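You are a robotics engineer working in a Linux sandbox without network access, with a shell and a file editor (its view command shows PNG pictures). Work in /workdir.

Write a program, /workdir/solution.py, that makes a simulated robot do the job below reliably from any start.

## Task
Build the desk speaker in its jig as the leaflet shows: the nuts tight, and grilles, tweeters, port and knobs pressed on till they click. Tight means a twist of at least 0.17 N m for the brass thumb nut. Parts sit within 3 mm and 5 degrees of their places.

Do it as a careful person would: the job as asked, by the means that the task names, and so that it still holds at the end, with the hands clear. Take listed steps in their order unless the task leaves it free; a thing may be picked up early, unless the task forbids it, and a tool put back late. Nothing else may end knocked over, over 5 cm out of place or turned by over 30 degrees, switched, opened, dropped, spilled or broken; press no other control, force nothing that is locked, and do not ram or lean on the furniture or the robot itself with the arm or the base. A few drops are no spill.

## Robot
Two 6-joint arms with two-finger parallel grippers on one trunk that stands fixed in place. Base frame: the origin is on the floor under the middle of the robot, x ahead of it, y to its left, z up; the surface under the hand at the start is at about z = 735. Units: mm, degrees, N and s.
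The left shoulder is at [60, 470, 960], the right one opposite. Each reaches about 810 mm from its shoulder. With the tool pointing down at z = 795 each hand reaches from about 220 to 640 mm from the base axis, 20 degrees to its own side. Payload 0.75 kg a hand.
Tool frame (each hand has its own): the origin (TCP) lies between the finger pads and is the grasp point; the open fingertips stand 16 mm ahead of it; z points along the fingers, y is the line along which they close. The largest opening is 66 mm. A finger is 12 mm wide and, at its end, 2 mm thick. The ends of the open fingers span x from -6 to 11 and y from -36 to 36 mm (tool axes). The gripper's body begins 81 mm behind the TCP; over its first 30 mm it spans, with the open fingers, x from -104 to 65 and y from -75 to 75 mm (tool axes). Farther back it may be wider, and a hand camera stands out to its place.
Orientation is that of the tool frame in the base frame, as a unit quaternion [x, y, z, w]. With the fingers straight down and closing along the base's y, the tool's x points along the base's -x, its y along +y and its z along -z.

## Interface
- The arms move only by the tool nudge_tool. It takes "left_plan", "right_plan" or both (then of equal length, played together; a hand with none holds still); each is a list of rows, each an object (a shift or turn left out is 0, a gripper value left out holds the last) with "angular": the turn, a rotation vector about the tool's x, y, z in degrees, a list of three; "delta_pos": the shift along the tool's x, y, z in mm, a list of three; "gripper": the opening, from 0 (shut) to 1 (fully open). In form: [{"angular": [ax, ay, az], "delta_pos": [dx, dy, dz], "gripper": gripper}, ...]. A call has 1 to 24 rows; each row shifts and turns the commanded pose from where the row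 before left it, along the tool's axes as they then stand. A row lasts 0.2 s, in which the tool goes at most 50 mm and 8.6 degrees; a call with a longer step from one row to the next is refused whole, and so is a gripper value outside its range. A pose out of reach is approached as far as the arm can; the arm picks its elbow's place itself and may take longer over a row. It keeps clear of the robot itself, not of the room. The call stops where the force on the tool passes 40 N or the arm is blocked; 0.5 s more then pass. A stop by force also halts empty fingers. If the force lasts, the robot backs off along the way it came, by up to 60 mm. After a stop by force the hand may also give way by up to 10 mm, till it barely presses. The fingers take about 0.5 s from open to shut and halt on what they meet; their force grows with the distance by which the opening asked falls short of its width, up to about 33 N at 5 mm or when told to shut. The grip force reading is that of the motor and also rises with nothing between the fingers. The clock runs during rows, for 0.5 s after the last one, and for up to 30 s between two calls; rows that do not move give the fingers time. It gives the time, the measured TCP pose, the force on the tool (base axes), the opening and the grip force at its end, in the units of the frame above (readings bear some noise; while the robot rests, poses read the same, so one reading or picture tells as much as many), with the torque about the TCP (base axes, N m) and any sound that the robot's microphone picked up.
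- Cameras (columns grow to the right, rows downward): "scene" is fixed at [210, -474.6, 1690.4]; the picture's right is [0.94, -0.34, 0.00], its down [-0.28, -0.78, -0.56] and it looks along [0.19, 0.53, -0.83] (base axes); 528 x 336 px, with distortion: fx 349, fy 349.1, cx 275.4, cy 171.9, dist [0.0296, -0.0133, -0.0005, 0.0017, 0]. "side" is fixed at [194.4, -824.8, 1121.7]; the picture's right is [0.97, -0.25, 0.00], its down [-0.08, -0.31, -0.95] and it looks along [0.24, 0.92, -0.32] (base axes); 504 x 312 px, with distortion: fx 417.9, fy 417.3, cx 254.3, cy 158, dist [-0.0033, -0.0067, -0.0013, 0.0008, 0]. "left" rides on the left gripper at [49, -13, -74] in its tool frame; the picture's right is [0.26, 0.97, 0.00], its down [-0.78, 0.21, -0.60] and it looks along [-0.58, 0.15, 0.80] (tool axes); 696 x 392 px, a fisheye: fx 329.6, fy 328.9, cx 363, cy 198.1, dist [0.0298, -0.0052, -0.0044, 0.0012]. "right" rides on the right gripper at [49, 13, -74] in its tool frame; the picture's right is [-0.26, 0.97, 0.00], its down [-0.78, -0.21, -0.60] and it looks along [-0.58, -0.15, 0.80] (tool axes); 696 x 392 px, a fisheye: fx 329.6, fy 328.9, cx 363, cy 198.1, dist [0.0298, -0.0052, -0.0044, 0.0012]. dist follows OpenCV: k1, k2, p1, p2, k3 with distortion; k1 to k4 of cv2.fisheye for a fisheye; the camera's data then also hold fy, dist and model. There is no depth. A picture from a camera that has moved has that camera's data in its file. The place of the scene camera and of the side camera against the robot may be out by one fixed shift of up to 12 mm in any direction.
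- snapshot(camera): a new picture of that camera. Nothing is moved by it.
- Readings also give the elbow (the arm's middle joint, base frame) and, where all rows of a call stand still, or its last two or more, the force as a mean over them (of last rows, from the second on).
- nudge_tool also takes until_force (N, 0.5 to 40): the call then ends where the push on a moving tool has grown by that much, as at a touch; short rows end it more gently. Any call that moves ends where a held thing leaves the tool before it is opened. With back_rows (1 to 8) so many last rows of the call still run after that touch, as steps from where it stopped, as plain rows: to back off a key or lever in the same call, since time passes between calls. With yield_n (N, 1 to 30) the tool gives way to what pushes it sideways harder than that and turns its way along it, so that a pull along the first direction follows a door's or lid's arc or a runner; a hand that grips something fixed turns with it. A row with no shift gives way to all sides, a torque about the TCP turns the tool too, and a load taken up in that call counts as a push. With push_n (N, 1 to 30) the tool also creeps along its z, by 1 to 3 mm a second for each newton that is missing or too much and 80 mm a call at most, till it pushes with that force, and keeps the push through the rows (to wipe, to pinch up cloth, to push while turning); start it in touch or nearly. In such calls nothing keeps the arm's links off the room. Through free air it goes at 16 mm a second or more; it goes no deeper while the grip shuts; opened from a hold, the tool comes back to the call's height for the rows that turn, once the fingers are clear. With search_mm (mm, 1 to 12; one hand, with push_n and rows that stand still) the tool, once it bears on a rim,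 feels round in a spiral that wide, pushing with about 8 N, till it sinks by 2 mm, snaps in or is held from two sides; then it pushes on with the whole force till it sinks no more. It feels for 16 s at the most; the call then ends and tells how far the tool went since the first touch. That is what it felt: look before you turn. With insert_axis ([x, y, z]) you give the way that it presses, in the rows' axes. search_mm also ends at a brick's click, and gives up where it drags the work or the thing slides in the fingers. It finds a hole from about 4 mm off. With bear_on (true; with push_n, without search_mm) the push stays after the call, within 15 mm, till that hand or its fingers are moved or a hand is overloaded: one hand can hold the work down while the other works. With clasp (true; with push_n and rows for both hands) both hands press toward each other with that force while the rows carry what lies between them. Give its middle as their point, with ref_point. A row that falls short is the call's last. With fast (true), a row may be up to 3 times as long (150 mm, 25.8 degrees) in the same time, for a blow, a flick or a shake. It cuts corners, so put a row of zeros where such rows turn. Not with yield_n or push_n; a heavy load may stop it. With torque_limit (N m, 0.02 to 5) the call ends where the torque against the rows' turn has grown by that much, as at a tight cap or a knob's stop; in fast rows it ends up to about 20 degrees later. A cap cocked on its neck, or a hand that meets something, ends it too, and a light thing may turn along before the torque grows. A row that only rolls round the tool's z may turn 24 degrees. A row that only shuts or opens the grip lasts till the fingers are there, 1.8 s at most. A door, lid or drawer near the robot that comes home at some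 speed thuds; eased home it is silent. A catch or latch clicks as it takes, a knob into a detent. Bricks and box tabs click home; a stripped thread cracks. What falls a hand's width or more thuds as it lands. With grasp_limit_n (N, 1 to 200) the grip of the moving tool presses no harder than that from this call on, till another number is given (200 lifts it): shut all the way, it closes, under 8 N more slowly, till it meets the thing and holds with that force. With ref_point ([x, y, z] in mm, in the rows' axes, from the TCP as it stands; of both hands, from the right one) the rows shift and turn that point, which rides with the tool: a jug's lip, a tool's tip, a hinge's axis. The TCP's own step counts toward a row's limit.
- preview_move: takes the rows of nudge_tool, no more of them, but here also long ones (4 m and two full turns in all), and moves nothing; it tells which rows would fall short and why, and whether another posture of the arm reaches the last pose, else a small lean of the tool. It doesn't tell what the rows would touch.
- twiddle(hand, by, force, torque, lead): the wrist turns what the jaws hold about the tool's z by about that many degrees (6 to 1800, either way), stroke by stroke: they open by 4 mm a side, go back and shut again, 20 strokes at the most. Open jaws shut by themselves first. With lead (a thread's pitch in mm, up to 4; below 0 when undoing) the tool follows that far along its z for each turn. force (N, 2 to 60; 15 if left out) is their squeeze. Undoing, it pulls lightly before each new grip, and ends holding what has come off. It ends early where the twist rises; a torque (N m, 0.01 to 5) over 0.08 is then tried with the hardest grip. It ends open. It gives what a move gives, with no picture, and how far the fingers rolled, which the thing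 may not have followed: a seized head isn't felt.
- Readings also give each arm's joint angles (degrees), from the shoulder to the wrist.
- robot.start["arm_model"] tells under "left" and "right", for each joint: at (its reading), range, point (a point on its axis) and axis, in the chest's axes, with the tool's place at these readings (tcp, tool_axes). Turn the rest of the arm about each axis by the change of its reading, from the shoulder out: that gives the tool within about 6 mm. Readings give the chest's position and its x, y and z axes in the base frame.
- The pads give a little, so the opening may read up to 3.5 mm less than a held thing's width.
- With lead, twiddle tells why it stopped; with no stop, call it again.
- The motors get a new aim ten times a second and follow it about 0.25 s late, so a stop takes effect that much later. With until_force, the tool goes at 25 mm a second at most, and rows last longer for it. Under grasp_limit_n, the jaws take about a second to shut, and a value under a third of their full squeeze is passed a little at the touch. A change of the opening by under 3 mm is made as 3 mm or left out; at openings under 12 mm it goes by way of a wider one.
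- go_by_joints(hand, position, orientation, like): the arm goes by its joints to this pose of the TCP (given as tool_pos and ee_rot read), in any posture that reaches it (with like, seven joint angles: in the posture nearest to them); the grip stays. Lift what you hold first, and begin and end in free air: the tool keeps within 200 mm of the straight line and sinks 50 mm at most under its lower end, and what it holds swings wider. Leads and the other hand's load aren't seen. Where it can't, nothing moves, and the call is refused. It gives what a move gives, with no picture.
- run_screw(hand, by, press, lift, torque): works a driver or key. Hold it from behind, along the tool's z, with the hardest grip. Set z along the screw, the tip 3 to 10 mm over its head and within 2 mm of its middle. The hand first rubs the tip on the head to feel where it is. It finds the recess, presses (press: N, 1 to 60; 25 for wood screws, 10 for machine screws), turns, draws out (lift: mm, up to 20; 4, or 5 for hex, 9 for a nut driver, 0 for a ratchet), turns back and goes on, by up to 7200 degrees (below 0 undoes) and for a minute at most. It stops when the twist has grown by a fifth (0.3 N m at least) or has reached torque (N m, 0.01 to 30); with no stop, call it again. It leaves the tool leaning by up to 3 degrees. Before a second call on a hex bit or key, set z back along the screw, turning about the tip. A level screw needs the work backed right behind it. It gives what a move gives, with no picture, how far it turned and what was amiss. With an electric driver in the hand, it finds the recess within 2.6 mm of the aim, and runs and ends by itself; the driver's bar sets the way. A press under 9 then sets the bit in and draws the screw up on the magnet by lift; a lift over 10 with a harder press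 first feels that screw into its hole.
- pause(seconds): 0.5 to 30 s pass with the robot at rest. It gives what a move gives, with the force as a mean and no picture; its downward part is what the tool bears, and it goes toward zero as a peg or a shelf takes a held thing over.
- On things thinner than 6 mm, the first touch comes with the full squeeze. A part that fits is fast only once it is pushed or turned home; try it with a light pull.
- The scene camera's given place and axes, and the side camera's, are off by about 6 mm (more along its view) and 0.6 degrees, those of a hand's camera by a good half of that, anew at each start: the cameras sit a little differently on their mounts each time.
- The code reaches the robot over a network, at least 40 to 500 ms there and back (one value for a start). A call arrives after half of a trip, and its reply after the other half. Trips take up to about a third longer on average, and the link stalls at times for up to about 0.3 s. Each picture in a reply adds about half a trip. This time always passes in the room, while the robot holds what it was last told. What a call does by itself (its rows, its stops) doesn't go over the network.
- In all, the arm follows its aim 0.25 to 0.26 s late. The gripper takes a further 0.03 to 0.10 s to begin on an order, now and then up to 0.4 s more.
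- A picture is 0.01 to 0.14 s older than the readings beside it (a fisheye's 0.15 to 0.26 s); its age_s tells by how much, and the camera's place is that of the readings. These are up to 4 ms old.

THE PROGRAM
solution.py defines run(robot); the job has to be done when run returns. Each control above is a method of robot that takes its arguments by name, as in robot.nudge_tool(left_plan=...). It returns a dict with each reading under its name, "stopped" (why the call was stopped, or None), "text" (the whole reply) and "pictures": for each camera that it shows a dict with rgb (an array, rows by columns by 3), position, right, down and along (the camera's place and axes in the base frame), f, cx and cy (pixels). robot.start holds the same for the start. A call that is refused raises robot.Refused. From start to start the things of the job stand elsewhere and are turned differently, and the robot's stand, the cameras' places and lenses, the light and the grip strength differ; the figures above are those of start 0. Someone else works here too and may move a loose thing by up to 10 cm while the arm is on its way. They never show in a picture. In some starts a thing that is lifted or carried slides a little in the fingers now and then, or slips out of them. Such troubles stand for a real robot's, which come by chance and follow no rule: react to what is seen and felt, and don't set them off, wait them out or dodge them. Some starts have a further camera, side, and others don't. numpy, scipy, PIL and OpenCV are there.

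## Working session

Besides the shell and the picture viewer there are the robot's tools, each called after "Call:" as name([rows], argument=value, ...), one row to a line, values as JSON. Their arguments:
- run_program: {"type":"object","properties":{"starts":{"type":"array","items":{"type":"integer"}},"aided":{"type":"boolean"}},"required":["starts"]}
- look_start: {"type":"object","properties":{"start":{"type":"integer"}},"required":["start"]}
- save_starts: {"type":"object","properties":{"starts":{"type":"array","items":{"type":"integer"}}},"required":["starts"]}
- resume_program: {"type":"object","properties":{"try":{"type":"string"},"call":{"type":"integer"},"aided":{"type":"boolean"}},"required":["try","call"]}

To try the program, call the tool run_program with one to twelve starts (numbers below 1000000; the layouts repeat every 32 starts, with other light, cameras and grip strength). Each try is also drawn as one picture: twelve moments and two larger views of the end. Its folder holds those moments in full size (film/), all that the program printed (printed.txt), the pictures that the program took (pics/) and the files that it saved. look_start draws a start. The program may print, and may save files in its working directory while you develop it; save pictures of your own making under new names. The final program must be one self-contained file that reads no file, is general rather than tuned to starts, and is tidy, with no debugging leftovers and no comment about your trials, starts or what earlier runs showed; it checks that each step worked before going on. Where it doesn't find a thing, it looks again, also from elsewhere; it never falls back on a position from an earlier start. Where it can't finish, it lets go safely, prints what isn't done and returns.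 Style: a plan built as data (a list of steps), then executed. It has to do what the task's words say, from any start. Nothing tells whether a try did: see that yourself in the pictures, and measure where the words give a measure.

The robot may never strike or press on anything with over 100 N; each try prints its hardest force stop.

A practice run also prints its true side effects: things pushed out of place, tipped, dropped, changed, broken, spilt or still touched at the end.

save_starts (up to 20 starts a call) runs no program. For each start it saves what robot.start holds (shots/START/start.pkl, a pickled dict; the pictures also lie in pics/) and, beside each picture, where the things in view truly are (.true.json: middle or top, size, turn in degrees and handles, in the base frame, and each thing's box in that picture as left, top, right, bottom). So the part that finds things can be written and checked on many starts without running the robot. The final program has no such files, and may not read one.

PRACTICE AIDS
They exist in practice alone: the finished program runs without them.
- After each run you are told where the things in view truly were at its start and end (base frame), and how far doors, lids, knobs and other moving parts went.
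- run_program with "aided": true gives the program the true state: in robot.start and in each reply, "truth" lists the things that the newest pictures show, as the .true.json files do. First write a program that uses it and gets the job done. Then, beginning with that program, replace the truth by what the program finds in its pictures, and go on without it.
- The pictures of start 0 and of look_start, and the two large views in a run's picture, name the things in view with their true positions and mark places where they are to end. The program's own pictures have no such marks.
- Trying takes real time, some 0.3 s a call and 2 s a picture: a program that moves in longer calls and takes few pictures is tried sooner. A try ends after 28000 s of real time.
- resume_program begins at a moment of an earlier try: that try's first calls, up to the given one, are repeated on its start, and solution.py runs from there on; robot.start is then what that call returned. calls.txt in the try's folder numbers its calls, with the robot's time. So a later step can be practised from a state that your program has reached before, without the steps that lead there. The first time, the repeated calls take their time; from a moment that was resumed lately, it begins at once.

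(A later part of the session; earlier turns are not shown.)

```bash
cd /workdir; ls; wc -l src/*; cat src/l_work*
```

```text
pics
runs
shots
solution.py
src
src_008
src_013
src_014
src_015
src_016
src_017
src_018
src_019
src_020
start0
tmp
   107 src/a_base.py
   198 src/b_shape.py
   165 src/c_view.py
   224 src/d_models.py
   166 src/e_kin.py
   115 src/f_find.py
   266 src/g_arms.py
   232 src/h_bench.py
   206 src/i_plan.py
   101 src/i_sweep.py
   251 src/j_move.py
   238 src/k_hand.py
   402 src/l_work.py
    44 src/m_run.py
  2715 total


# ---------------------------------------------------------------------------------------------
# Fixing the parts
# ---------------------------------------------------------------------------------------------

GRIP_PRESSES, TIP_PRESSES = (11, 17), (14, 22, 28, 33)
THREAD_LEAD, THREAD_BEGINS = 0.85, 6.1
FREE_STROKE, MOST_DRIFT, FIRST_TURN_FORCE = 5.0, 2.5, 4.0
IDLE_TWIST, BEARING_TWIST = 0.06, 0.1
# The twist is read with some scatter: a nut is tight once one reading has reached the first of these, or two the second, ...
TIGHT_TWISTS = (0.35, 0.3, 0.27, 0.25, 0.23, 0.22, 0.21, 0.2)
FIRM_SQUEEZE = 14
SLOT_AIMS = (0, 2, -2, 4, -4)
FAR_END_LOW = pose(R=rot_y(1))  # pushed near its other end, a divider can't jam that way round
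PAD_TOP, PAD_GAP, PAD_SLACKS = 23.5, 49.5, (1.2, 1.3, 1.5, 1.7, 2.0, 2.4, 2.8)
SWEEP_SPEED = 6.0
MOST_TRIES, MOST_SWEEPS = 12, 5


def sits(kind, seat, T, slack, most_turn=5.0):
    """Whether a part at T counts as in its seat, as far as one picture can tell."""
    twist = twist_between(seat, T, apply(seat, kind.middle))
    aside, turn, tilt = (np.linalg.norm(twist[axes]) for axes in ([0, 1], [3, 4, 5], [3, 4]))
    return aside < slack and abs(twist[2]) < 3.7 and turn < most_turn and np.radians(tilt) * kind.radius < 5


def tight(twists):
    return any(twist >= least for twist, least in zip(sorted(twists, reverse=True), TIGHT_TWISTS))


class Builder(Handler):
    def set_down(self, part, step):
        self.see_held(self.arms.look(self.hold.side), part)
        target = self.bench.cabinet @ step.seat
        self.feed(target, -3.5, (4, 40))
        target = self.felt(target)
        self.let_go(part)
        part.T = target

    def tip_down(self, part, step):
        self.feed(self.bench.cabinet @ step.seat, -2.0, (4, 40))
        self.let_go(part)

    def sweep(self, part, step):
        """Lowers the amplifier into the lane and pushes along it, as long as the hand keeps up."""
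        arms, side, cabinet = self.arms, self.hold.side, self.bench.cabinet
        self.see_held(arms.look(side), part)
        if not self.feed(cabinet @ step.release, SWEEP_HEIGHT, (18, RIM + 20)):
            raise Trouble("it does not get down behind the cabinet")
        runs = np.linspace(0, step.length, int(step.length / SWEEP_SPEED) + 2)[1:]
        for stage in np.array_split(runs, len(runs) // 7 + 1):
            poses = [cabinet @ step.along(run, SWEEP_HEIGHT) for run in stage]
            ran = arms.play(Motion(arms, side).through([T @ self.hold.G for T in poses]).rest(1))
            lag = step.way * (poses[-1] - self.held)[1, 3]
            trace("sweep", stage[-1], twist_between(poses[-1], self.held, poses[-1][:3, 3]), arms.reply[side + "_force"])
            if not ran or lag > SWEEP_GAP:
                break
        self.carry(shifted(self.held, -SWEEP_GAP * step.way * cabinet[:3, 1]), 2 * CREEP, rest=0)
        arms.rise(side, 30)

    def find_seated(self, part, step, hold):
        """Looks at a part that has been let go. Gives its seat's pose and its own as they show."""
        part.T, hold.G = self.bench.cabinet @ step.seat, hold.planned
        seen = self.see_seated(self.look_over(part, hold), part, step.seat)
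        if seen is None:
            raise Lost("it is not in its seat")
        return seen

    def check(self, part, step, hold):
        if not sits(part.kind, *self.find_seated(part, step, hold), step.slack):
            raise Trouble("it sits askew")

    def leave(self, part, step):
        """Lets the part go, and makes sure that it sits in its seat."""
        hold = self.hold
        self.let_go(part)
        self.check(part, step, hold)

    def lay_in(self, part, step):
        self.insert(part, step)
        self.leave(part, step)

    def bed_down(self, part, step):
        """Lays a pad in. Nothing guides it, so it is shifted by its top till it lies true."""
        hold, lean, allowance = self.hold, step.release[:3, :3], np.zeros(3)
        cramped = np.clip((abs(hold.pitch) - 14) / 10, 0, 1)  # slanting fingers are wider between the walls
        aimed = self.insert(part, step)
        self.settle(aimed)
        host = self.see_host(self.arms.look(hold.side))
        if host and distance(host.T @ step.release, aimed) < 7:
            self.settle(shifted(aimed, (host.T @ step.release - aimed)[:3, 3] * (1, 1, 0)))
        self.let_go(part)
        for count, slack in enumerate(PAD_SLACKS):
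            seat, T = self.find_seated(part, step, hold)
            if sits(PAD, seat, T, max(slack, 2.4 * cramped), 3.5):
                return
            allowance -= (count > 0) * np.clip((T - seat)[:3, 3], -3, 3) * (0.5, 0.5, 0)
            hold.G = lifted(hold.planned, PAD_TOP + cramped - hold.grip.point[2])
            goal = turned(T @ hold.G, lean, apply(T @ hold.G, TIP))
            self.close_in(hold.side, lifted(goal, 14), PAD_GAP - 1.5 * cramped)
            if self.grasp(part, hold, goal):
                self.arms.rise(hold.side, 4.5, CREEP)
                self.settle(shifted(seat, allowance) @ pose((0, 0, 4.5), lean))
                self.let_go(part)
            elif cramped:
                break
        self.check(part, step, hold)

    def enter_slots(self, part, step, aimed):
        """Gets a divider's ends into their slots, the near one first. Gives how many are in, and the seat's pose."""
        target = self.dip(part, step, aimed)
        if target is None:
            return 0, aimed
        if not self.feed(target, step.entry - 17):
            return 1, target
        self.see_swing(self.arms.look(self.hold.side), part, target @ inv(step.seat))
        far_end = apply(inv(target) @ self.held, -step.slant.corner)
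        trace("far end", far_end)
        return 1 + (far_end[2] < step.entry - 9), target

    def slide_in(self, part, step):
        """Slides a divider down its slots. After a catch it is levelled anew, and aimed otherwise."""
        hold, catches = self.hold, [0, 0]
        for _ in range(2 * len(SLOT_AIMS) - 1):
            aimed = self.line_up(part, step)
            near, far = (SLOT_AIMS[count % len(SLOT_AIMS)] for count in catches)
            aim = turned(pose((-1.5 * (catches[1] % 2), near, 0)), rot_z(np.degrees(far / part.kind.size[0])), step.slant.corner)
            ends, target = self.enter_slots(part, step, aimed @ aim)
            if ends == 2:
                self.work_down(part.kind, target @ FAR_END_LOW, -2.0, 8, (8, step.entry - 22))
                trace("slide from", self.height_over(target))
                return self.leave(part, step)
            catches[ends] += 1
            trace("catches", catches)
            self.back_out(aimed, step)
            self.square(part)
            self.travel(hold.side, step.approach(self.bench.cabinet) @ hold.G, part)
        raise Trouble("it does not go in")

    def push_on_rim(self, part, side, top, corner):
        """Presses with a corner of the fingertips, from a pose of the hand. Tells whether something snapped."""
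        arms, snaps = self.arms, self.arms.snaps
        self.close_in(side, lifted(top, 5), part.kind.rim)
        arms.go(side, lifted(top, -2.5), CREEP, rest=1)
        trace("on top", twist_between(top, arms.tool(side), apply(top, corner)), arms.width(side))
        if arms.snaps == snaps:
            arms.press(side, TIP_PRESSES, corner)
        arms.rise(side, 15)
        return arms.snaps > snaps

    def click_in(self, part, step):
        """Pushes the part home in the grip, or else with the fingertips on its rim, toward where that stands higher."""
        arms, hold, snaps = self.arms, self.hold, self.arms.snaps
        self.insert(part, step)
        R, middle = arms.tool(hold.side)[:3, :3], apply(self.held, part.kind.level * UP)
        corner = TIP + np.array([TIP_HALF_WIDTH * np.clip(-R[2, 0] / 0.1, -1, 1), 0, 0])
        if arms.snaps == snaps:
            arms.press(hold.side, GRIP_PRESSES, self.foot)
        self.let_go(part)
        if arms.snaps > snaps:
            return
        for count in range(3):
            seat, T = self.find_seated(part, step, hold)
            if count == 2 or distance(seat, T) > 6 or (T - seat)[2, 3] > step.entry - 2:
                break
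            along = unit(R[:, 0] * (1, 1, 0))
            high = np.clip(-50 * (T - seat)[:3, 2] @ along, -6, 6) * along
            if self.push_on_rim(part, hold.side, pose(middle + high - R @ corner, R), corner):
                return
        raise Trouble("it does not click")

    def swing(self, motion, T, start, end, force=NO_FORCE):
        """Adds the rows that turn the hand clockwise about a nut at T, from one angle to another."""
        def path(s):
            return T @ upright(0, 0, 0, -start - s * (end - start)) @ self.hold.G
        speed = 22 - 0.2 * abs(self.hold.pitch)
        return motion.through(sum(paced(path, TRAVEL, speed), []), force, self.foot)

    def stroke(self, T, start, force, squeeze):
        """Turns the nut at T from an angle to the stroke's end. Gives its axis as it has drawn the hand aside, or None."""
        arms, side, before = self.arms, self.hold.side, self.held
        across = unit(arms.tool(side)[:3, 1] * (1, 1, 0))
        motion = self.swing(Motion(arms, side, True).grip(0), T, start, self.hold.stroke, -force * UP)
        ran = arms.play(motion.rest(2), grasp_limit_n=squeeze)
        drawn, along, turn = (self.held - before)[:3, 3], np.cross(across, UP), np.radians(self.hold.stroke)
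        trace("stroke", (T - self.bench.cabinet)[2, 3] - FACE, arms.twist(side), drawn, arms.width(side))
        if not ran or start or self.missed:
            return None
        off = drawn @ along / (1 - np.cos(turn))
        return before[:3, 3] + off * along + (drawn @ across - off * np.sin(turn)) * across

    def find_stud(self, part, step):
        """Sets the nut on its stud and rubs it about till the stud holds it, or the thread's jolt stops the arm.

        Gives its seat's pose as seen."""
        arms, side = self.arms, self.hold.side
        for _ in range(3):
            target = self.line_up(part, step)
            arms.unload(side)
            self.settle(lifted(target, step.entry + 2.5))
            if arms.anchored[side]:
                self.feed(target, 3.0)
            trace("dropped", twist_between(target, self.held, target[:3, 3]), arms.width(side))
            if any(stroke < FREE_STROKE for _, stroke in self.rubbing(target, 0, LANES)) or not arms.anchored[side]:
                if self.missed or self.height_over(target) < step.entry + 6:
                    return target
            self.back_out(target, step)
            if self.missed:
                raise Lost("it slipped out of the fingers")
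        raise Trouble("it does not get on its stud")

    def regrip(self, T, angle):
        """Opens the fingers and turns them back round the nut, by way of the free air after a stop or a miss."""
        arms, side, opening = self.arms, self.hold.side, self.hold.grip.width + PICK_SLACK
        if arms.anchored[side] and not self.missed:
            arms.play(self.swing(Motion(arms, side, True).grip(opening), T, angle, 0).rest(2))
            if arms.anchored[side] and abs(self.height_over(T)) < 3.5:
                return
        arms.play(Motion(arms, side).grip(opening))
        arms.rise(side, 20)
        arms.anchor(side, anew=True)
        self.carry(lifted(T, 20), TRAVEL)
        self.carry(T, 2 * CREEP, rest=3)

    def tighten(self, T, idle):
        """Turns the nut on by small steps in the hardest grip, as long as it may be bearing and the fingers stay on it.

        idle: the twist that the wrist reads on a free nut. Gives the angle, and the twists beyond that."""
        arms, side, stroke = self.arms, self.hold.side, self.hold.stroke
        for squeeze in (NUT.squeeze, FULL_SQUEEZE):
            arms.play(Motion(arms, side).grip(0), grasp_limit_n=squeeze)
        angle, twists, gripped = 0.0, [0.0], self.held
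        while arms.anchored[side] and angle < (stroke if max(twists) > BEARING_TWIST else min(50, stroke)):
            angle += 4 if twists[-1] > BEARING_TWIST else 10
            if arms.play(Motion(arms, side).to(T @ upright(0, 0, 0, -angle) @ self.hold.G).rest(1)) and not self.missed:
                twists.append(arms.twist(side) - idle)
            trace("tighten", angle, arms.twist(side) - idle, twist_between(T, self.held, T[:3, 3]), arms.width(side))
            gripped = self.held if angle <= 10 else gripped
            if self.missed or tight(twists) or (max(twists) > BEARING_TWIST and distance(self.held, gripped) > MOST_DRIFT):
                break
        return angle, twists

    def nut_rise(self, part, seat, missed):
        """How much higher than thought the nut stands on its stud, as far as one picture is to be believed."""
        seen = self.see_seated(self.arms.look(self.hold.side), part, seat)
        if distance(*seen) > 7 if seen else missed:
            self.let_go(part)
            raise Lost("it has fallen off its stud")
        return 0.7 * (seen[1] - seen[0])[2, 3] if seen else 0

    def run_down(self, part, step, seat, height, angle=0, axes=()):
        """Turns the nut down stroke by stroke in a light grip. Near the end each stroke begins by tightening.

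        angle: how far the hand is turned so far. axes: where the nut's axis has been felt."""
        arms, hold, side, stroke = self.arms, self.hold, self.hold.side, self.hold.stroke
        hold.G, idle, twists, axes = hold.planned, [IDLE_TWIST], [], list(axes)
        for count in range(5000 // stroke + 6):
            felt = np.median([axis for axis in axes if axis is not None] or [seat[:3, 3]], axis=0)
            centred, missed = shifted(seat, (felt - seat[:3, 3]) * min(1, stroke / 180) * (1, 1, 0)), self.missed
            trace("centred", (centred - seat)[:2, 3])
            self.regrip(lifted(centred, height), angle)
            if missed or count % (450 // stroke) == 0:
                height += self.nut_rise(part, lifted(step.seat, height), missed)
            T, angle, latest = lifted(centred, np.clip(height, 0, step.entry)), 0, [0.0]
            if height < 2 or count * stroke > 2600 or missed:
                angle, latest = self.tighten(T, np.median(idle))
            twists += latest
            if tight(twists):
                return self.let_go(part)
            if angle < stroke and arms.anchored[side] and not self.missed and max(latest) < 1.6 * BEARING_TWIST:
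                axes.append(self.stroke(T, angle, SCRUB_FORCE * (height > 5), FIRM_SQUEEZE if angle else NUT.squeeze))
                idle += [arms.twist(side)] * (axes[-1] is not None)
                angle = stroke
            height = max(0, height - THREAD_LEAD * angle / 360)
        self.let_go(part)
        raise Trouble("it does not get tight")

    def screw_on(self, part, step):
        """Puts the nut on its stud, gives it a first turn before the fingers open, and runs it down."""
        target, side = self.find_stud(part, step), self.hold.side
        if not self.arms.anchored[side]:
            return self.run_down(part, step, target, THREAD_BEGINS)
        seat = self.felt(target)
        axis = self.stroke(lifted(seat, self.height_over(target)), 0, FIRST_TURN_FORCE, NUT.squeeze)
        self.run_down(part, step, seat, THREAD_BEGINS - 1, self.hold.stroke, [axis])

    def resume(self, part, step):
        """Goes on with a nut that stands on its stud already."""
        planner = Planner(self.bench, part)
        holds = planner.giving(planner.holds, step)
        if not holds:
            raise Trouble("the nut is out of reach")
        hold = min(holds, key=lambda hold: holds[hold][0])
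        hold.G = hold.planned = holds[hold][1] @ hold.G
        seat, T = self.find_seated(part, step, hold)
        self.close_in(hold.side, lifted(seat, 30) @ hold.G, hold.grip.width + PICK_SLACK)
        host, self.hold = self.see_host(self.arms.look(hold.side), part), hold
        seat, height = host.T @ step.seat if host else seat, np.clip((T - seat)[2, 3], 0, THREAD_BEGINS)
        self.carry(lifted(seat, height), 2 * CREEP)
        self.run_down(part, step, seat, height)

    def choose(self, step, parts):
        """The part that suits a step best, and its first carry."""
        seat = self.bench.cabinet @ step.seat
        part, leg = min(((part, Planner(self.bench, part).first_leg(step)) for part in parts),
                        key=lambda pair: pair[1].cost + distance(pair[0].T, seat) / 300)
        if leg.hold is None:
            raise Trouble(f"the {step.kind.name} is out of reach")
        trace("LEG", step.kind.name, leg.cost, leg.step.finish, leg.hold.side, leg.hold.pitch, leg.hold.stroke, part.T[:3, 3],
              yaw_and_tilt(part.T @ leg.first_turn @ leg.hold.G)[0], (self.bench.cabinet @ leg.step.seat)[:3, 3],
              yaw_and_tilt(self.bench.cabinet @ leg.step.release @ leg.last_turn @ leg.hold.G)[0])
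        return part, leg

    def put_back(self, part, T):
        """Takes the held part back to where it was picked up."""
        self.travel(self.hold.side, lifted(T, 25) @ self.hold.planned, part)
        self.see_held(self.arms.look(self.hold.side), part)
        tipped = twist_between(T, self.held, T[:3, 3])[3:] * part.kind.round
        self.work_down(part.kind, turned(T, rot(tipped / 2), T[:3, 3]), -3.5, 7)
        self.let_go(part)
        part.T = T

    def put_down(self):
        """Lowers what a hand may still hold till it rests, and lets it go there."""
        if self.hold:
            self.feed(shifted(self.held, -self.height_over(upright(0, 0, TABLE)) * UP), -3.5)
            hold, self.hold = self.hold, None
            self.open_and_rise(hold.side, hold.grip.width + RELEASE_SLACK, 40)

    def attempt(self, part, leg):
        """One carry. A part that doesn't go in, or has served as a tool, is put back."""
        self.pick(part, leg)
        source = part.T @ inv(leg.last_turn)
        try:
            self.travel(leg.hold.side, leg.step.approach(self.bench.cabinet) @ leg.hold.G, part)
            getattr(self, leg.step.finish)(part, leg.step)
        except Lost:
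            raise
        except Trouble:
            if self.hold:
                self.bench.awkward.append(self.bench.cabinet @ leg.step.release @ leg.hold.planned)
                self.put_back(part, source)
            raise
        if self.hold:
            self.put_back(part, source)

    def recover(self, part, kind):
        """Finds a part again that is no longer where, or how, it was thought to be."""
        near = (self.held if self.hold else part.T)[:3, 3]
        if self.hold and self.arms.gripped[self.hold.side]:
            with suppress(Lost):
                self.put_down()
        self.hold = None
        self.bench.parts.remove(part)
        return self.look_for(kind, near)

    def perform(self, step):
        """Does a step, trying again with the same part where something goes wrong. Gives the part."""
        parts, self.bench.awkward = self.bench.loose(step.kind) or [self.look_for(step.kind)], []
        for _ in range(MOST_TRIES):
            part, leg = self.choose(step, parts)
            lost = part.kind is not step.kind
            try:
                if part.kind is NUT and distance(part.T, self.bench.cabinet @ step.seat) < 4:
                    self.resume(part, step)
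                    return part
                self.attempt(part, leg)
                if leg.step is step:
                    return part
            except Trouble as trouble:
                trace("LOST" if isinstance(trouble, Lost) else "TROUBLE", step.kind.name, trouble)
                lost = lost or isinstance(trouble, Lost) or self.hold
            parts = [self.recover(part, step.kind) if lost else part]
        raise Trouble(f"the {step.kind.name} could not be brought to its place")

    def prepare(self, plan):
        """Bares the battery, and sweeps out what lies behind the cabinet, where the fingers would not get at them."""
        bench = self.bench
        if step := uncovering(bench):
            self.perform(step)
            bench.find_parts([self.look_along(side) for side in SIDES])
        for _ in range(MOST_SWEEPS):
            step = best_sweep(bench, plan)
            if step is None:
                break
            trace("SWEEP", step.way, yaw_of(step.seat), step.seat[:2, 3], step.length, [(part.kind.name, T[:2, 3].round().tolist()) for part, T in step.loads.items()])
            self.perform(step)
            bench.parts = [part for part in bench.parts if part not in step.loads]
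            bench.find_parts([self.look_along(side) for side in SIDES])
        self.bench.awkward = []

    def fit(self, step):
        self.bench.mark_fitted(self.perform(step), step.seat)

    def withdraw(self):
        """Takes both hands clear."""
        with suppress(Trouble):
            self.put_down()
        for side in SIDES:
            with suppress(Trouble):
                self.travel(side, parking(side), rest=0)
```

```bash
cd /workdir; cat src/k_hand*; cat src/m_run*
```

```text
# ---------------------------------------------------------------------------------------------
# Taking a part, and feeling it into its seat
# ---------------------------------------------------------------------------------------------

CAUGHT = 2.4  # a part that stays this far above where it was sent has caught on something
SCRUB_FORCE, SCRUB_DRAG = 2.6, 2.0
WALL_FORCE = 0.35
LONGEST_DESCENT = 24.0  # of the open fingers, before it is checked that nothing is in their way
PRESSED_IN = 1.8  # by this much the readings take a hand to be too low after it has pressed
MOST_PIVOT = 10.0  # of a round part between the fingers
LANES = (0, 1.5, 0, -1.5, -3, -1, 1, 3, 1, -2)


class Handler(Scout):
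    @property
    def held(self):
        """The pose of the held part."""
        return self.arms.tool(self.hold.side) @ inv(self.hold.G)

    @property
    def foot(self):
        """The middle of the held part's underside, in tool axes."""
        return inv(self.hold.G)[:3, 3]

    @property
    def missed(self):
        """Whether the fingers have shut on nothing."""
        return self.arms.width(self.hold.side) < 0.6 * self.hold.grip.width

    @property
    def tipped(self):
        """Whether a round part has turned between the fingers, or shows so much deeper in them as it then does."""
        hold = self.hold
        return angle_between(hold.G, hold.planned) > MOST_PIVOT or (inv(hold.planned) - inv(hold.G))[2, 3] > 6

    def height_over(self, T):
        return (self.held - T)[2, 3]

    def felt(self, target):
        """The target, shifted level to under the held part."""
        return shifted(target, (self.held - target)[:3, 3] * (1, 1, 0))

    def carry(self, T, speed, rest=2):
        """Takes the held part to a pose. Tells whether nothing stopped it."""
        return self.arms.go(self.hold.side, T @ self.hold.G, speed, rest=rest)

    def settle(self, T):
        """Brings the held part over a pose more closely than one move does."""
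        aim = T
        for _ in range(4):
            ran = self.carry(aim, CREEP)
            miss = (T - self.held)[:3, 3] * (1, 1, 0)
            trace("settle", twist_between(T, self.held, T[:3, 3]))
            if not ran or np.linalg.norm(miss) < 0.6:
                return
            aim = shifted(aim, 0.4 * miss)

    def grasp(self, part, hold, goal):
        """Brings the open fingers down to a pose and shuts them on the part. Tells whether they hold it."""
        arms, kind, side, width = self.arms, part.kind, hold.side, hold.grip.width
        clear = (arms.tool(side) - goal)[2, 3]
        for height in np.linspace(clear, 0, int(clear / LONGEST_DESCENT) + 2)[1:]:
            arms.go(side, lifted(goal, height), 2 * CREEP, rest=2)
            miss = (inv(lifted(goal, height)) @ arms.tool(side))[:3, 3]
            trace("down", miss)
            if miss[2] < (-6 if height else -4):
                arms.rise(side, clear - height + 7)
                return False
        if kind.round and np.linalg.norm(miss[::2]) > 2.5:
            arms.go(side, goal @ pose(-0.4 * miss * (1, 0, 1)), CREEP, rest=2)
            miss = (inv(goal) @ arms.tool(side))[:3, 3]
            trace("down again", miss)
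        arms.play(Motion(arms, side).grip(0), grasp_limit_n=kind.squeeze)
        trace("shut", arms.width(side), arms.reply[side + "_grip_force"], (inv(goal) @ arms.tool(side))[:3, 3])
        if not 0.6 * width < arms.width(side) < width + 3:
            self.open_and_rise(side, max(width, arms.width(side)) + RELEASE_SLACK, clear + 7)
            return False
        self.hold, hold.G = hold, hold.G @ pose(miss * (1, 0, 1))
        arms.load[side], arms.gripped[side] = (kind.weight, apply(inv(hold.G), kind.middle)), arms.width(side)
        return True

    def pick(self, part, leg):
        arms, hold, kind, side = self.arms, leg.hold, part.kind, leg.hold.side
        part.T, arms.anchored[side] = part.T @ leg.first_turn, False
        self.bench.awkward.append(part.T @ hold.G)
        found = self.sight(self.look_over(part, hold), part, 30, 6.0)
        if found:
            self.close_in(side, lifted(part.T @ hold.G, kind.height - hold.grip.point[2] + 8), hold.grip.width + PICK_SLACK)
            found = not (kind.round or kind.tilt) or self.sight(arms.look(side), part, 10, 2.0)
        if not (found and self.grasp(part, hold, part.T @ hold.G)):
            raise Lost("the fingers did not get hold of it" if found else "it is not where it was")
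        self.bench.awkward.pop()
        hold.G, hold.planned = leg.last_turn @ hold.G, leg.last_turn @ hold.planned
        arms.rise(side, 25)

    def open_and_rise(self, side, opening, height):
        """Eases off whatever the hand bears, opens it and lifts it clear."""
        arms = self.arms
        arms.unload(side)
        here = arms.tool(side)
        motion = Motion(arms, side).to(here).rest(1).grip(opening)
        arms.play(motion.through(sum(paced(arms.path(side, here, lifted(here, height)), GENTLE), [])))

    def let_go(self, part):
        hold, part.T, self.hold = self.hold, self.held, None
        top = max(part.T[2, 3] + part.kind.height, self.bench.relief(part).top_under(part.T[:3, 3]))
        self.open_and_rise(hold.side, hold.grip.width + RELEASE_SLACK,
                           top + 10 - apply(self.arms.tool(hold.side), TIP)[2])

    def feed(self, target, floor, free=()):
        """Lowers the held part by steps to a height over a pose, with long ones through the free heights.

        Tells whether it got there without catching."""
        while True:
            height = self.height_over(target)
            stride = min(14, height - free[0]) if free and free[0] + 4.5 < height < free[1] else 4.5
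            height = max(floor, height - stride)
            ran = self.carry(lifted(target, height), max(CREEP, stride / 2))
            trace("feed", height, twist_between(target, self.held, target[:3, 3]))
            if not ran or self.height_over(target) > height + CAUGHT:
                return False
            if height == floor:
                return True

    def rubbing(self, target, radius, lanes):
        """Rubs the held part about on what it has caught on. Gives lane by lane its sinking and its last stroke's length.

        The arm is stiff only toward its shoulder, so the strokes go that way while their lane drifts aside."""
        side, caught = self.hold.side, self.height_over(target)
        if not self.arms.anchored[side]:
            return
        self.arms.play(Motion(self.arms, side).to(lifted(target, caught) @ self.hold.G, -SCRUB_FORCE * UP, self.foot).rest(2))
        trace("lean", twist_between(target, self.held, target[:3, 3]))
        yield caught - self.height_over(target), np.inf
        out = unit((target[:3, 3] - SHOULDER[side]) * (1, 1, 0))
        aside = np.cross(UP, out)
        lane, bias, last = (self.held - target)[:3, 3] @ aside, 0.0, np.inf
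        for count, goal in enumerate(lanes):
            motion = Motion(self.arms, side)
            turn = upright(0, 0, 0, np.degrees(1.2 / radius) * np.sin(2.4 * count) if radius else 0)
            for row in range(9):
                way = (-1) ** (count + row // 3)
                swing = way * (2 * (row % 3) - 1) / 3 * (1.6 + 0.12 * count)
                T = shifted(target, swing * out + (bias + lane + (goal - lane) * (row + 1) / 9) * aside + caught * UP)
                motion.to(T @ turn @ self.hold.G, way * SCRUB_DRAG * out - SCRUB_FORCE * UP, self.foot)
            if not (self.arms.anchored[side] and self.arms.play(motion)):
                return
            offset = (self.held - target)[:3, 3]
            trace("scrub", goal, offset @ aside, offset @ out, offset[2], twist_between(target, self.held, target[:3, 3])[3:])
            yield caught - offset[2], abs(offset @ out - last)
            lane, bias, last = goal, np.clip(bias + 0.6 * (goal - offset @ aside), -4, 4), offset @ out

    def work_down(self, kind, target, floor, enough, free=(), entry=0):
        """Feeds the held part down, rubbing it about where it catches above the height that is enough.

        Gives the pose that it then is over, or None where it doesn't go on.
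        A round part that is past its entry is rubbed only a little, as that tips it."""
        aimed = target
        for _ in range(6):
            if self.feed(target, floor, free) or self.height_over(target) <= enough:
                return target
            count = 0 if kind is DIVIDER else 4 if kind.round and self.height_over(target) < entry - 2.5 else len(LANES)
            lanes = self.rubbing((aimed + target) / 2, 0 if kind.round else kind.radius, LANES[:count])
            if not any(sinking > 2 for sinking, _ in lanes):
                return self.felt(target) if self.height_over(target) <= enough else None
            target = self.felt(target)
        return None

    def line_up(self, part, step):
        """Brings the held part to just over its first touch. Gives the pose that it is to be let go at, as seen."""
        seen = None
        for _ in range(4):
            view = self.arms.look(self.hold.side)
            shown = self.see_held(view, part)
            if part.kind.round and (shown < 0.2 or self.tipped):
                raise Trouble("it has tipped between the fingers")
            fit = self.see_host(view)
            if fit and (seen is None or fit.count > seen.count / 2):
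                seen = fit
            if seen is None:
                raise Trouble("the cabinet does not show")
            ready = lifted(seen.T @ step.release @ step.slant.pose(), step.entry + 6)
            miss = twist_between(self.held, ready, ready[:3, 3])
            trace("line up", miss)
            if np.linalg.norm(miss[:2]) < 3 and -8 < miss[2] < 2.5 and np.linalg.norm(miss[3:]) < 2.0:
                break
            self.carry(ready, GENTLE, rest=3)
        return seen.T @ step.release

    def dip(self, part, step, target):
        """Puts the part's lowest corner in, brings that up to the walls, and rights the part about it.

        Gives the seat's pose as felt, or None where the corner doesn't go in."""
        slant, depth = step.slant, step.entry - step.slant.depth
        if slant is SQUARE:
            return target
        if self.work_down(part.kind, target @ slant.pose(), depth, depth + CAUGHT) is None:
            return None
        off_wall = unit(target[:3, :3] @ slant.shift)
        aside = np.cross(UP, off_wall)
        target = shifted(target, apply(self.held - target @ slant.pose(), slant.corner) @ aside * aside)
        trace("corner in", twist_between(target @ slant.pose(), self.held, apply(target, slant.corner) + depth * UP))
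        poses = [lifted(target @ slant.pose(*shares), depth) @ self.hold.G for shares in slant.righting]
        self.arms.play(Motion(self.arms, self.hold.side).through(poses, -WALL_FORCE * off_wall, self.foot).rest(2))
        trace("dipped", twist_between(target, self.held, target[:3, 3] + depth * UP))
        return self.felt(target)

    def insert(self, part, step):
        """Works the held part down into its seat, with a new look for each try. Gives the seat's pose as seen."""
        for _ in range(3):
            aimed = self.line_up(part, step)
            target = self.dip(part, step, aimed)
            if target is not None:
                target = self.work_down(part.kind, target, -2.0, min(7.5, 0.58 * step.entry), (8, step.entry - 7),
                                        step.entry)
            if target is not None:
                return aimed
            self.back_out(aimed, step)
        raise Trouble("it does not go in")

    def back_out(self, target, step):
        self.arms.rise(self.hold.side, step.entry + 12 - self.height_over(target), 2 * CREEP, rest=3)
        self.arms.anchor(self.hold.side)

    def square(self, part):
        """Levels a divider in the grip, and feels how far it stands out, by pressing its edge on the cabinet's end wall."""
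        hold, side = self.hold, self.hold.side
        hold.G = turned(hold.G, hold.planned[:3, :3] @ hold.G[:3, :3].T, apply(hold.G, PINCH))
        wall = self.bench.cabinet @ pose((0, MIRROR[side] * END_WALL, RIM))
        self.travel(side, lifted(wall, 18) @ hold.G, part)
        self.feed(wall, -16.0, (6, 30))
        self.arms.press(side, (9,), PINCH, 8 * wall[:3, 0])
        trace("squared", twist_between(wall, self.held, wall[:3, 3]))
        if abs(self.height_over(wall)) < 18:
            hold.G = lifted(hold.G, self.height_over(wall) + PRESSED_IN)
        self.arms.rise(side, 20)


# ---------------------------------------------------------------------------------------------
# The plan, in the leaflet's order
# ---------------------------------------------------------------------------------------------

# The fingers have room beside the battery only while they lean away from the near wall.
LEANING = Slant((18.5, 0, 0), (0, 15, 0), (-0.7, 0, 0))
# A pad is let fall the last bit, from a hand that leans away from the divider.
PAD_RELEASES = {s: Slant((0, 0, 0), (-4 * s, 0, 0), (0, 0, 12)) for s in SIGNS}
TO_THE_WALL = [(1, 0.5), (1, 0), (1, -0.2), (0.85, -0.2), (0.7, -0.3)]
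BATTERY_CORNER = Slant((18.5, 33, 0), (-4, 0, 0), (-2, -3, 0), 5,
                       TO_THE_WALL + [(0.55, -0.4), (0.4, -0.5), (0.2, -0.5), (0, -0.5)])
# A divider's far end swings to and fro as it comes down, to find its slot.
DIVIDER_CORNER = Slant((-60.4, 0, 0), (0, -8, 0), (2.5, 0, 0), 11,
                       TO_THE_WALL + [(0.6 - 0.6 * row / 16, -0.6, 2 * np.sin(row * np.pi / 4)) for row in range(17)])

PLAN = [
    Step(BATTERY, (-26, 0, FLOOR), 7.5, "lay_in", release=LEANING, slant=BATTERY_CORNER, hover=(0, 0, 28)),
    Step(AMPLIFIER, (31, 0, FLOOR), 9.0, "lay_in", hover=(-3, 0, 28)),
    Step(DIVIDER, (0, -42, FLOOR), 61.0, "slide_in", slant=DIVIDER_CORNER, stop=(0, 42, FLOOR)),
    Step(DIVIDER, (0, 42, FLOOR), 61.0, "slide_in", slant=DIVIDER_CORNER),
    *[Step(PAD, (0, s * 84.5, FLOOR), 49.0, "bed_down", release=PAD_RELEASES[s]) for s in (-1, 1)],
    Step(BAFFLE, (0, 0, RIM), 20.0, "lay_in", hover=(36, 0, 28), slack=8),
    *[Step(NUT, (x, y, FACE), 8.3, "screw_on", hover=(0, 0, 22)) for x, y in STUDS],
    *[Step(DRIVER, (-18, y, FACE - 21), 21.0, "lay_in") for y in (78, -78)],
    *[Step(GRILLE, (-18, y, FACE), 9.0, "click_in") for y in (78, -78)],
    Step(PORT, (-26, 0, FACE - 35.4), 35.4, "click_in"),
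    *[Step(TWEETER, (38, y, FACE - 10.5), 10.5, "click_in") for y in (78, -78)],
    *[Step(KNOB, (39, y, FACE + 1), 13.0, "click_in") for y in (16, -16)],
]


def run(robot):
    builder, left = Builder(robot), list(PLAN)
    try:
        builder.survey()
        builder.prepare(PLAN)
        while left:
            builder.fit(left[0])
            left.pop(0)
    except Trouble as trouble:
        print(f"Stopped: {trouble}. Not fitted: {', '.join(step.kind.name for step in left)}.")
    builder.withdraw()
```

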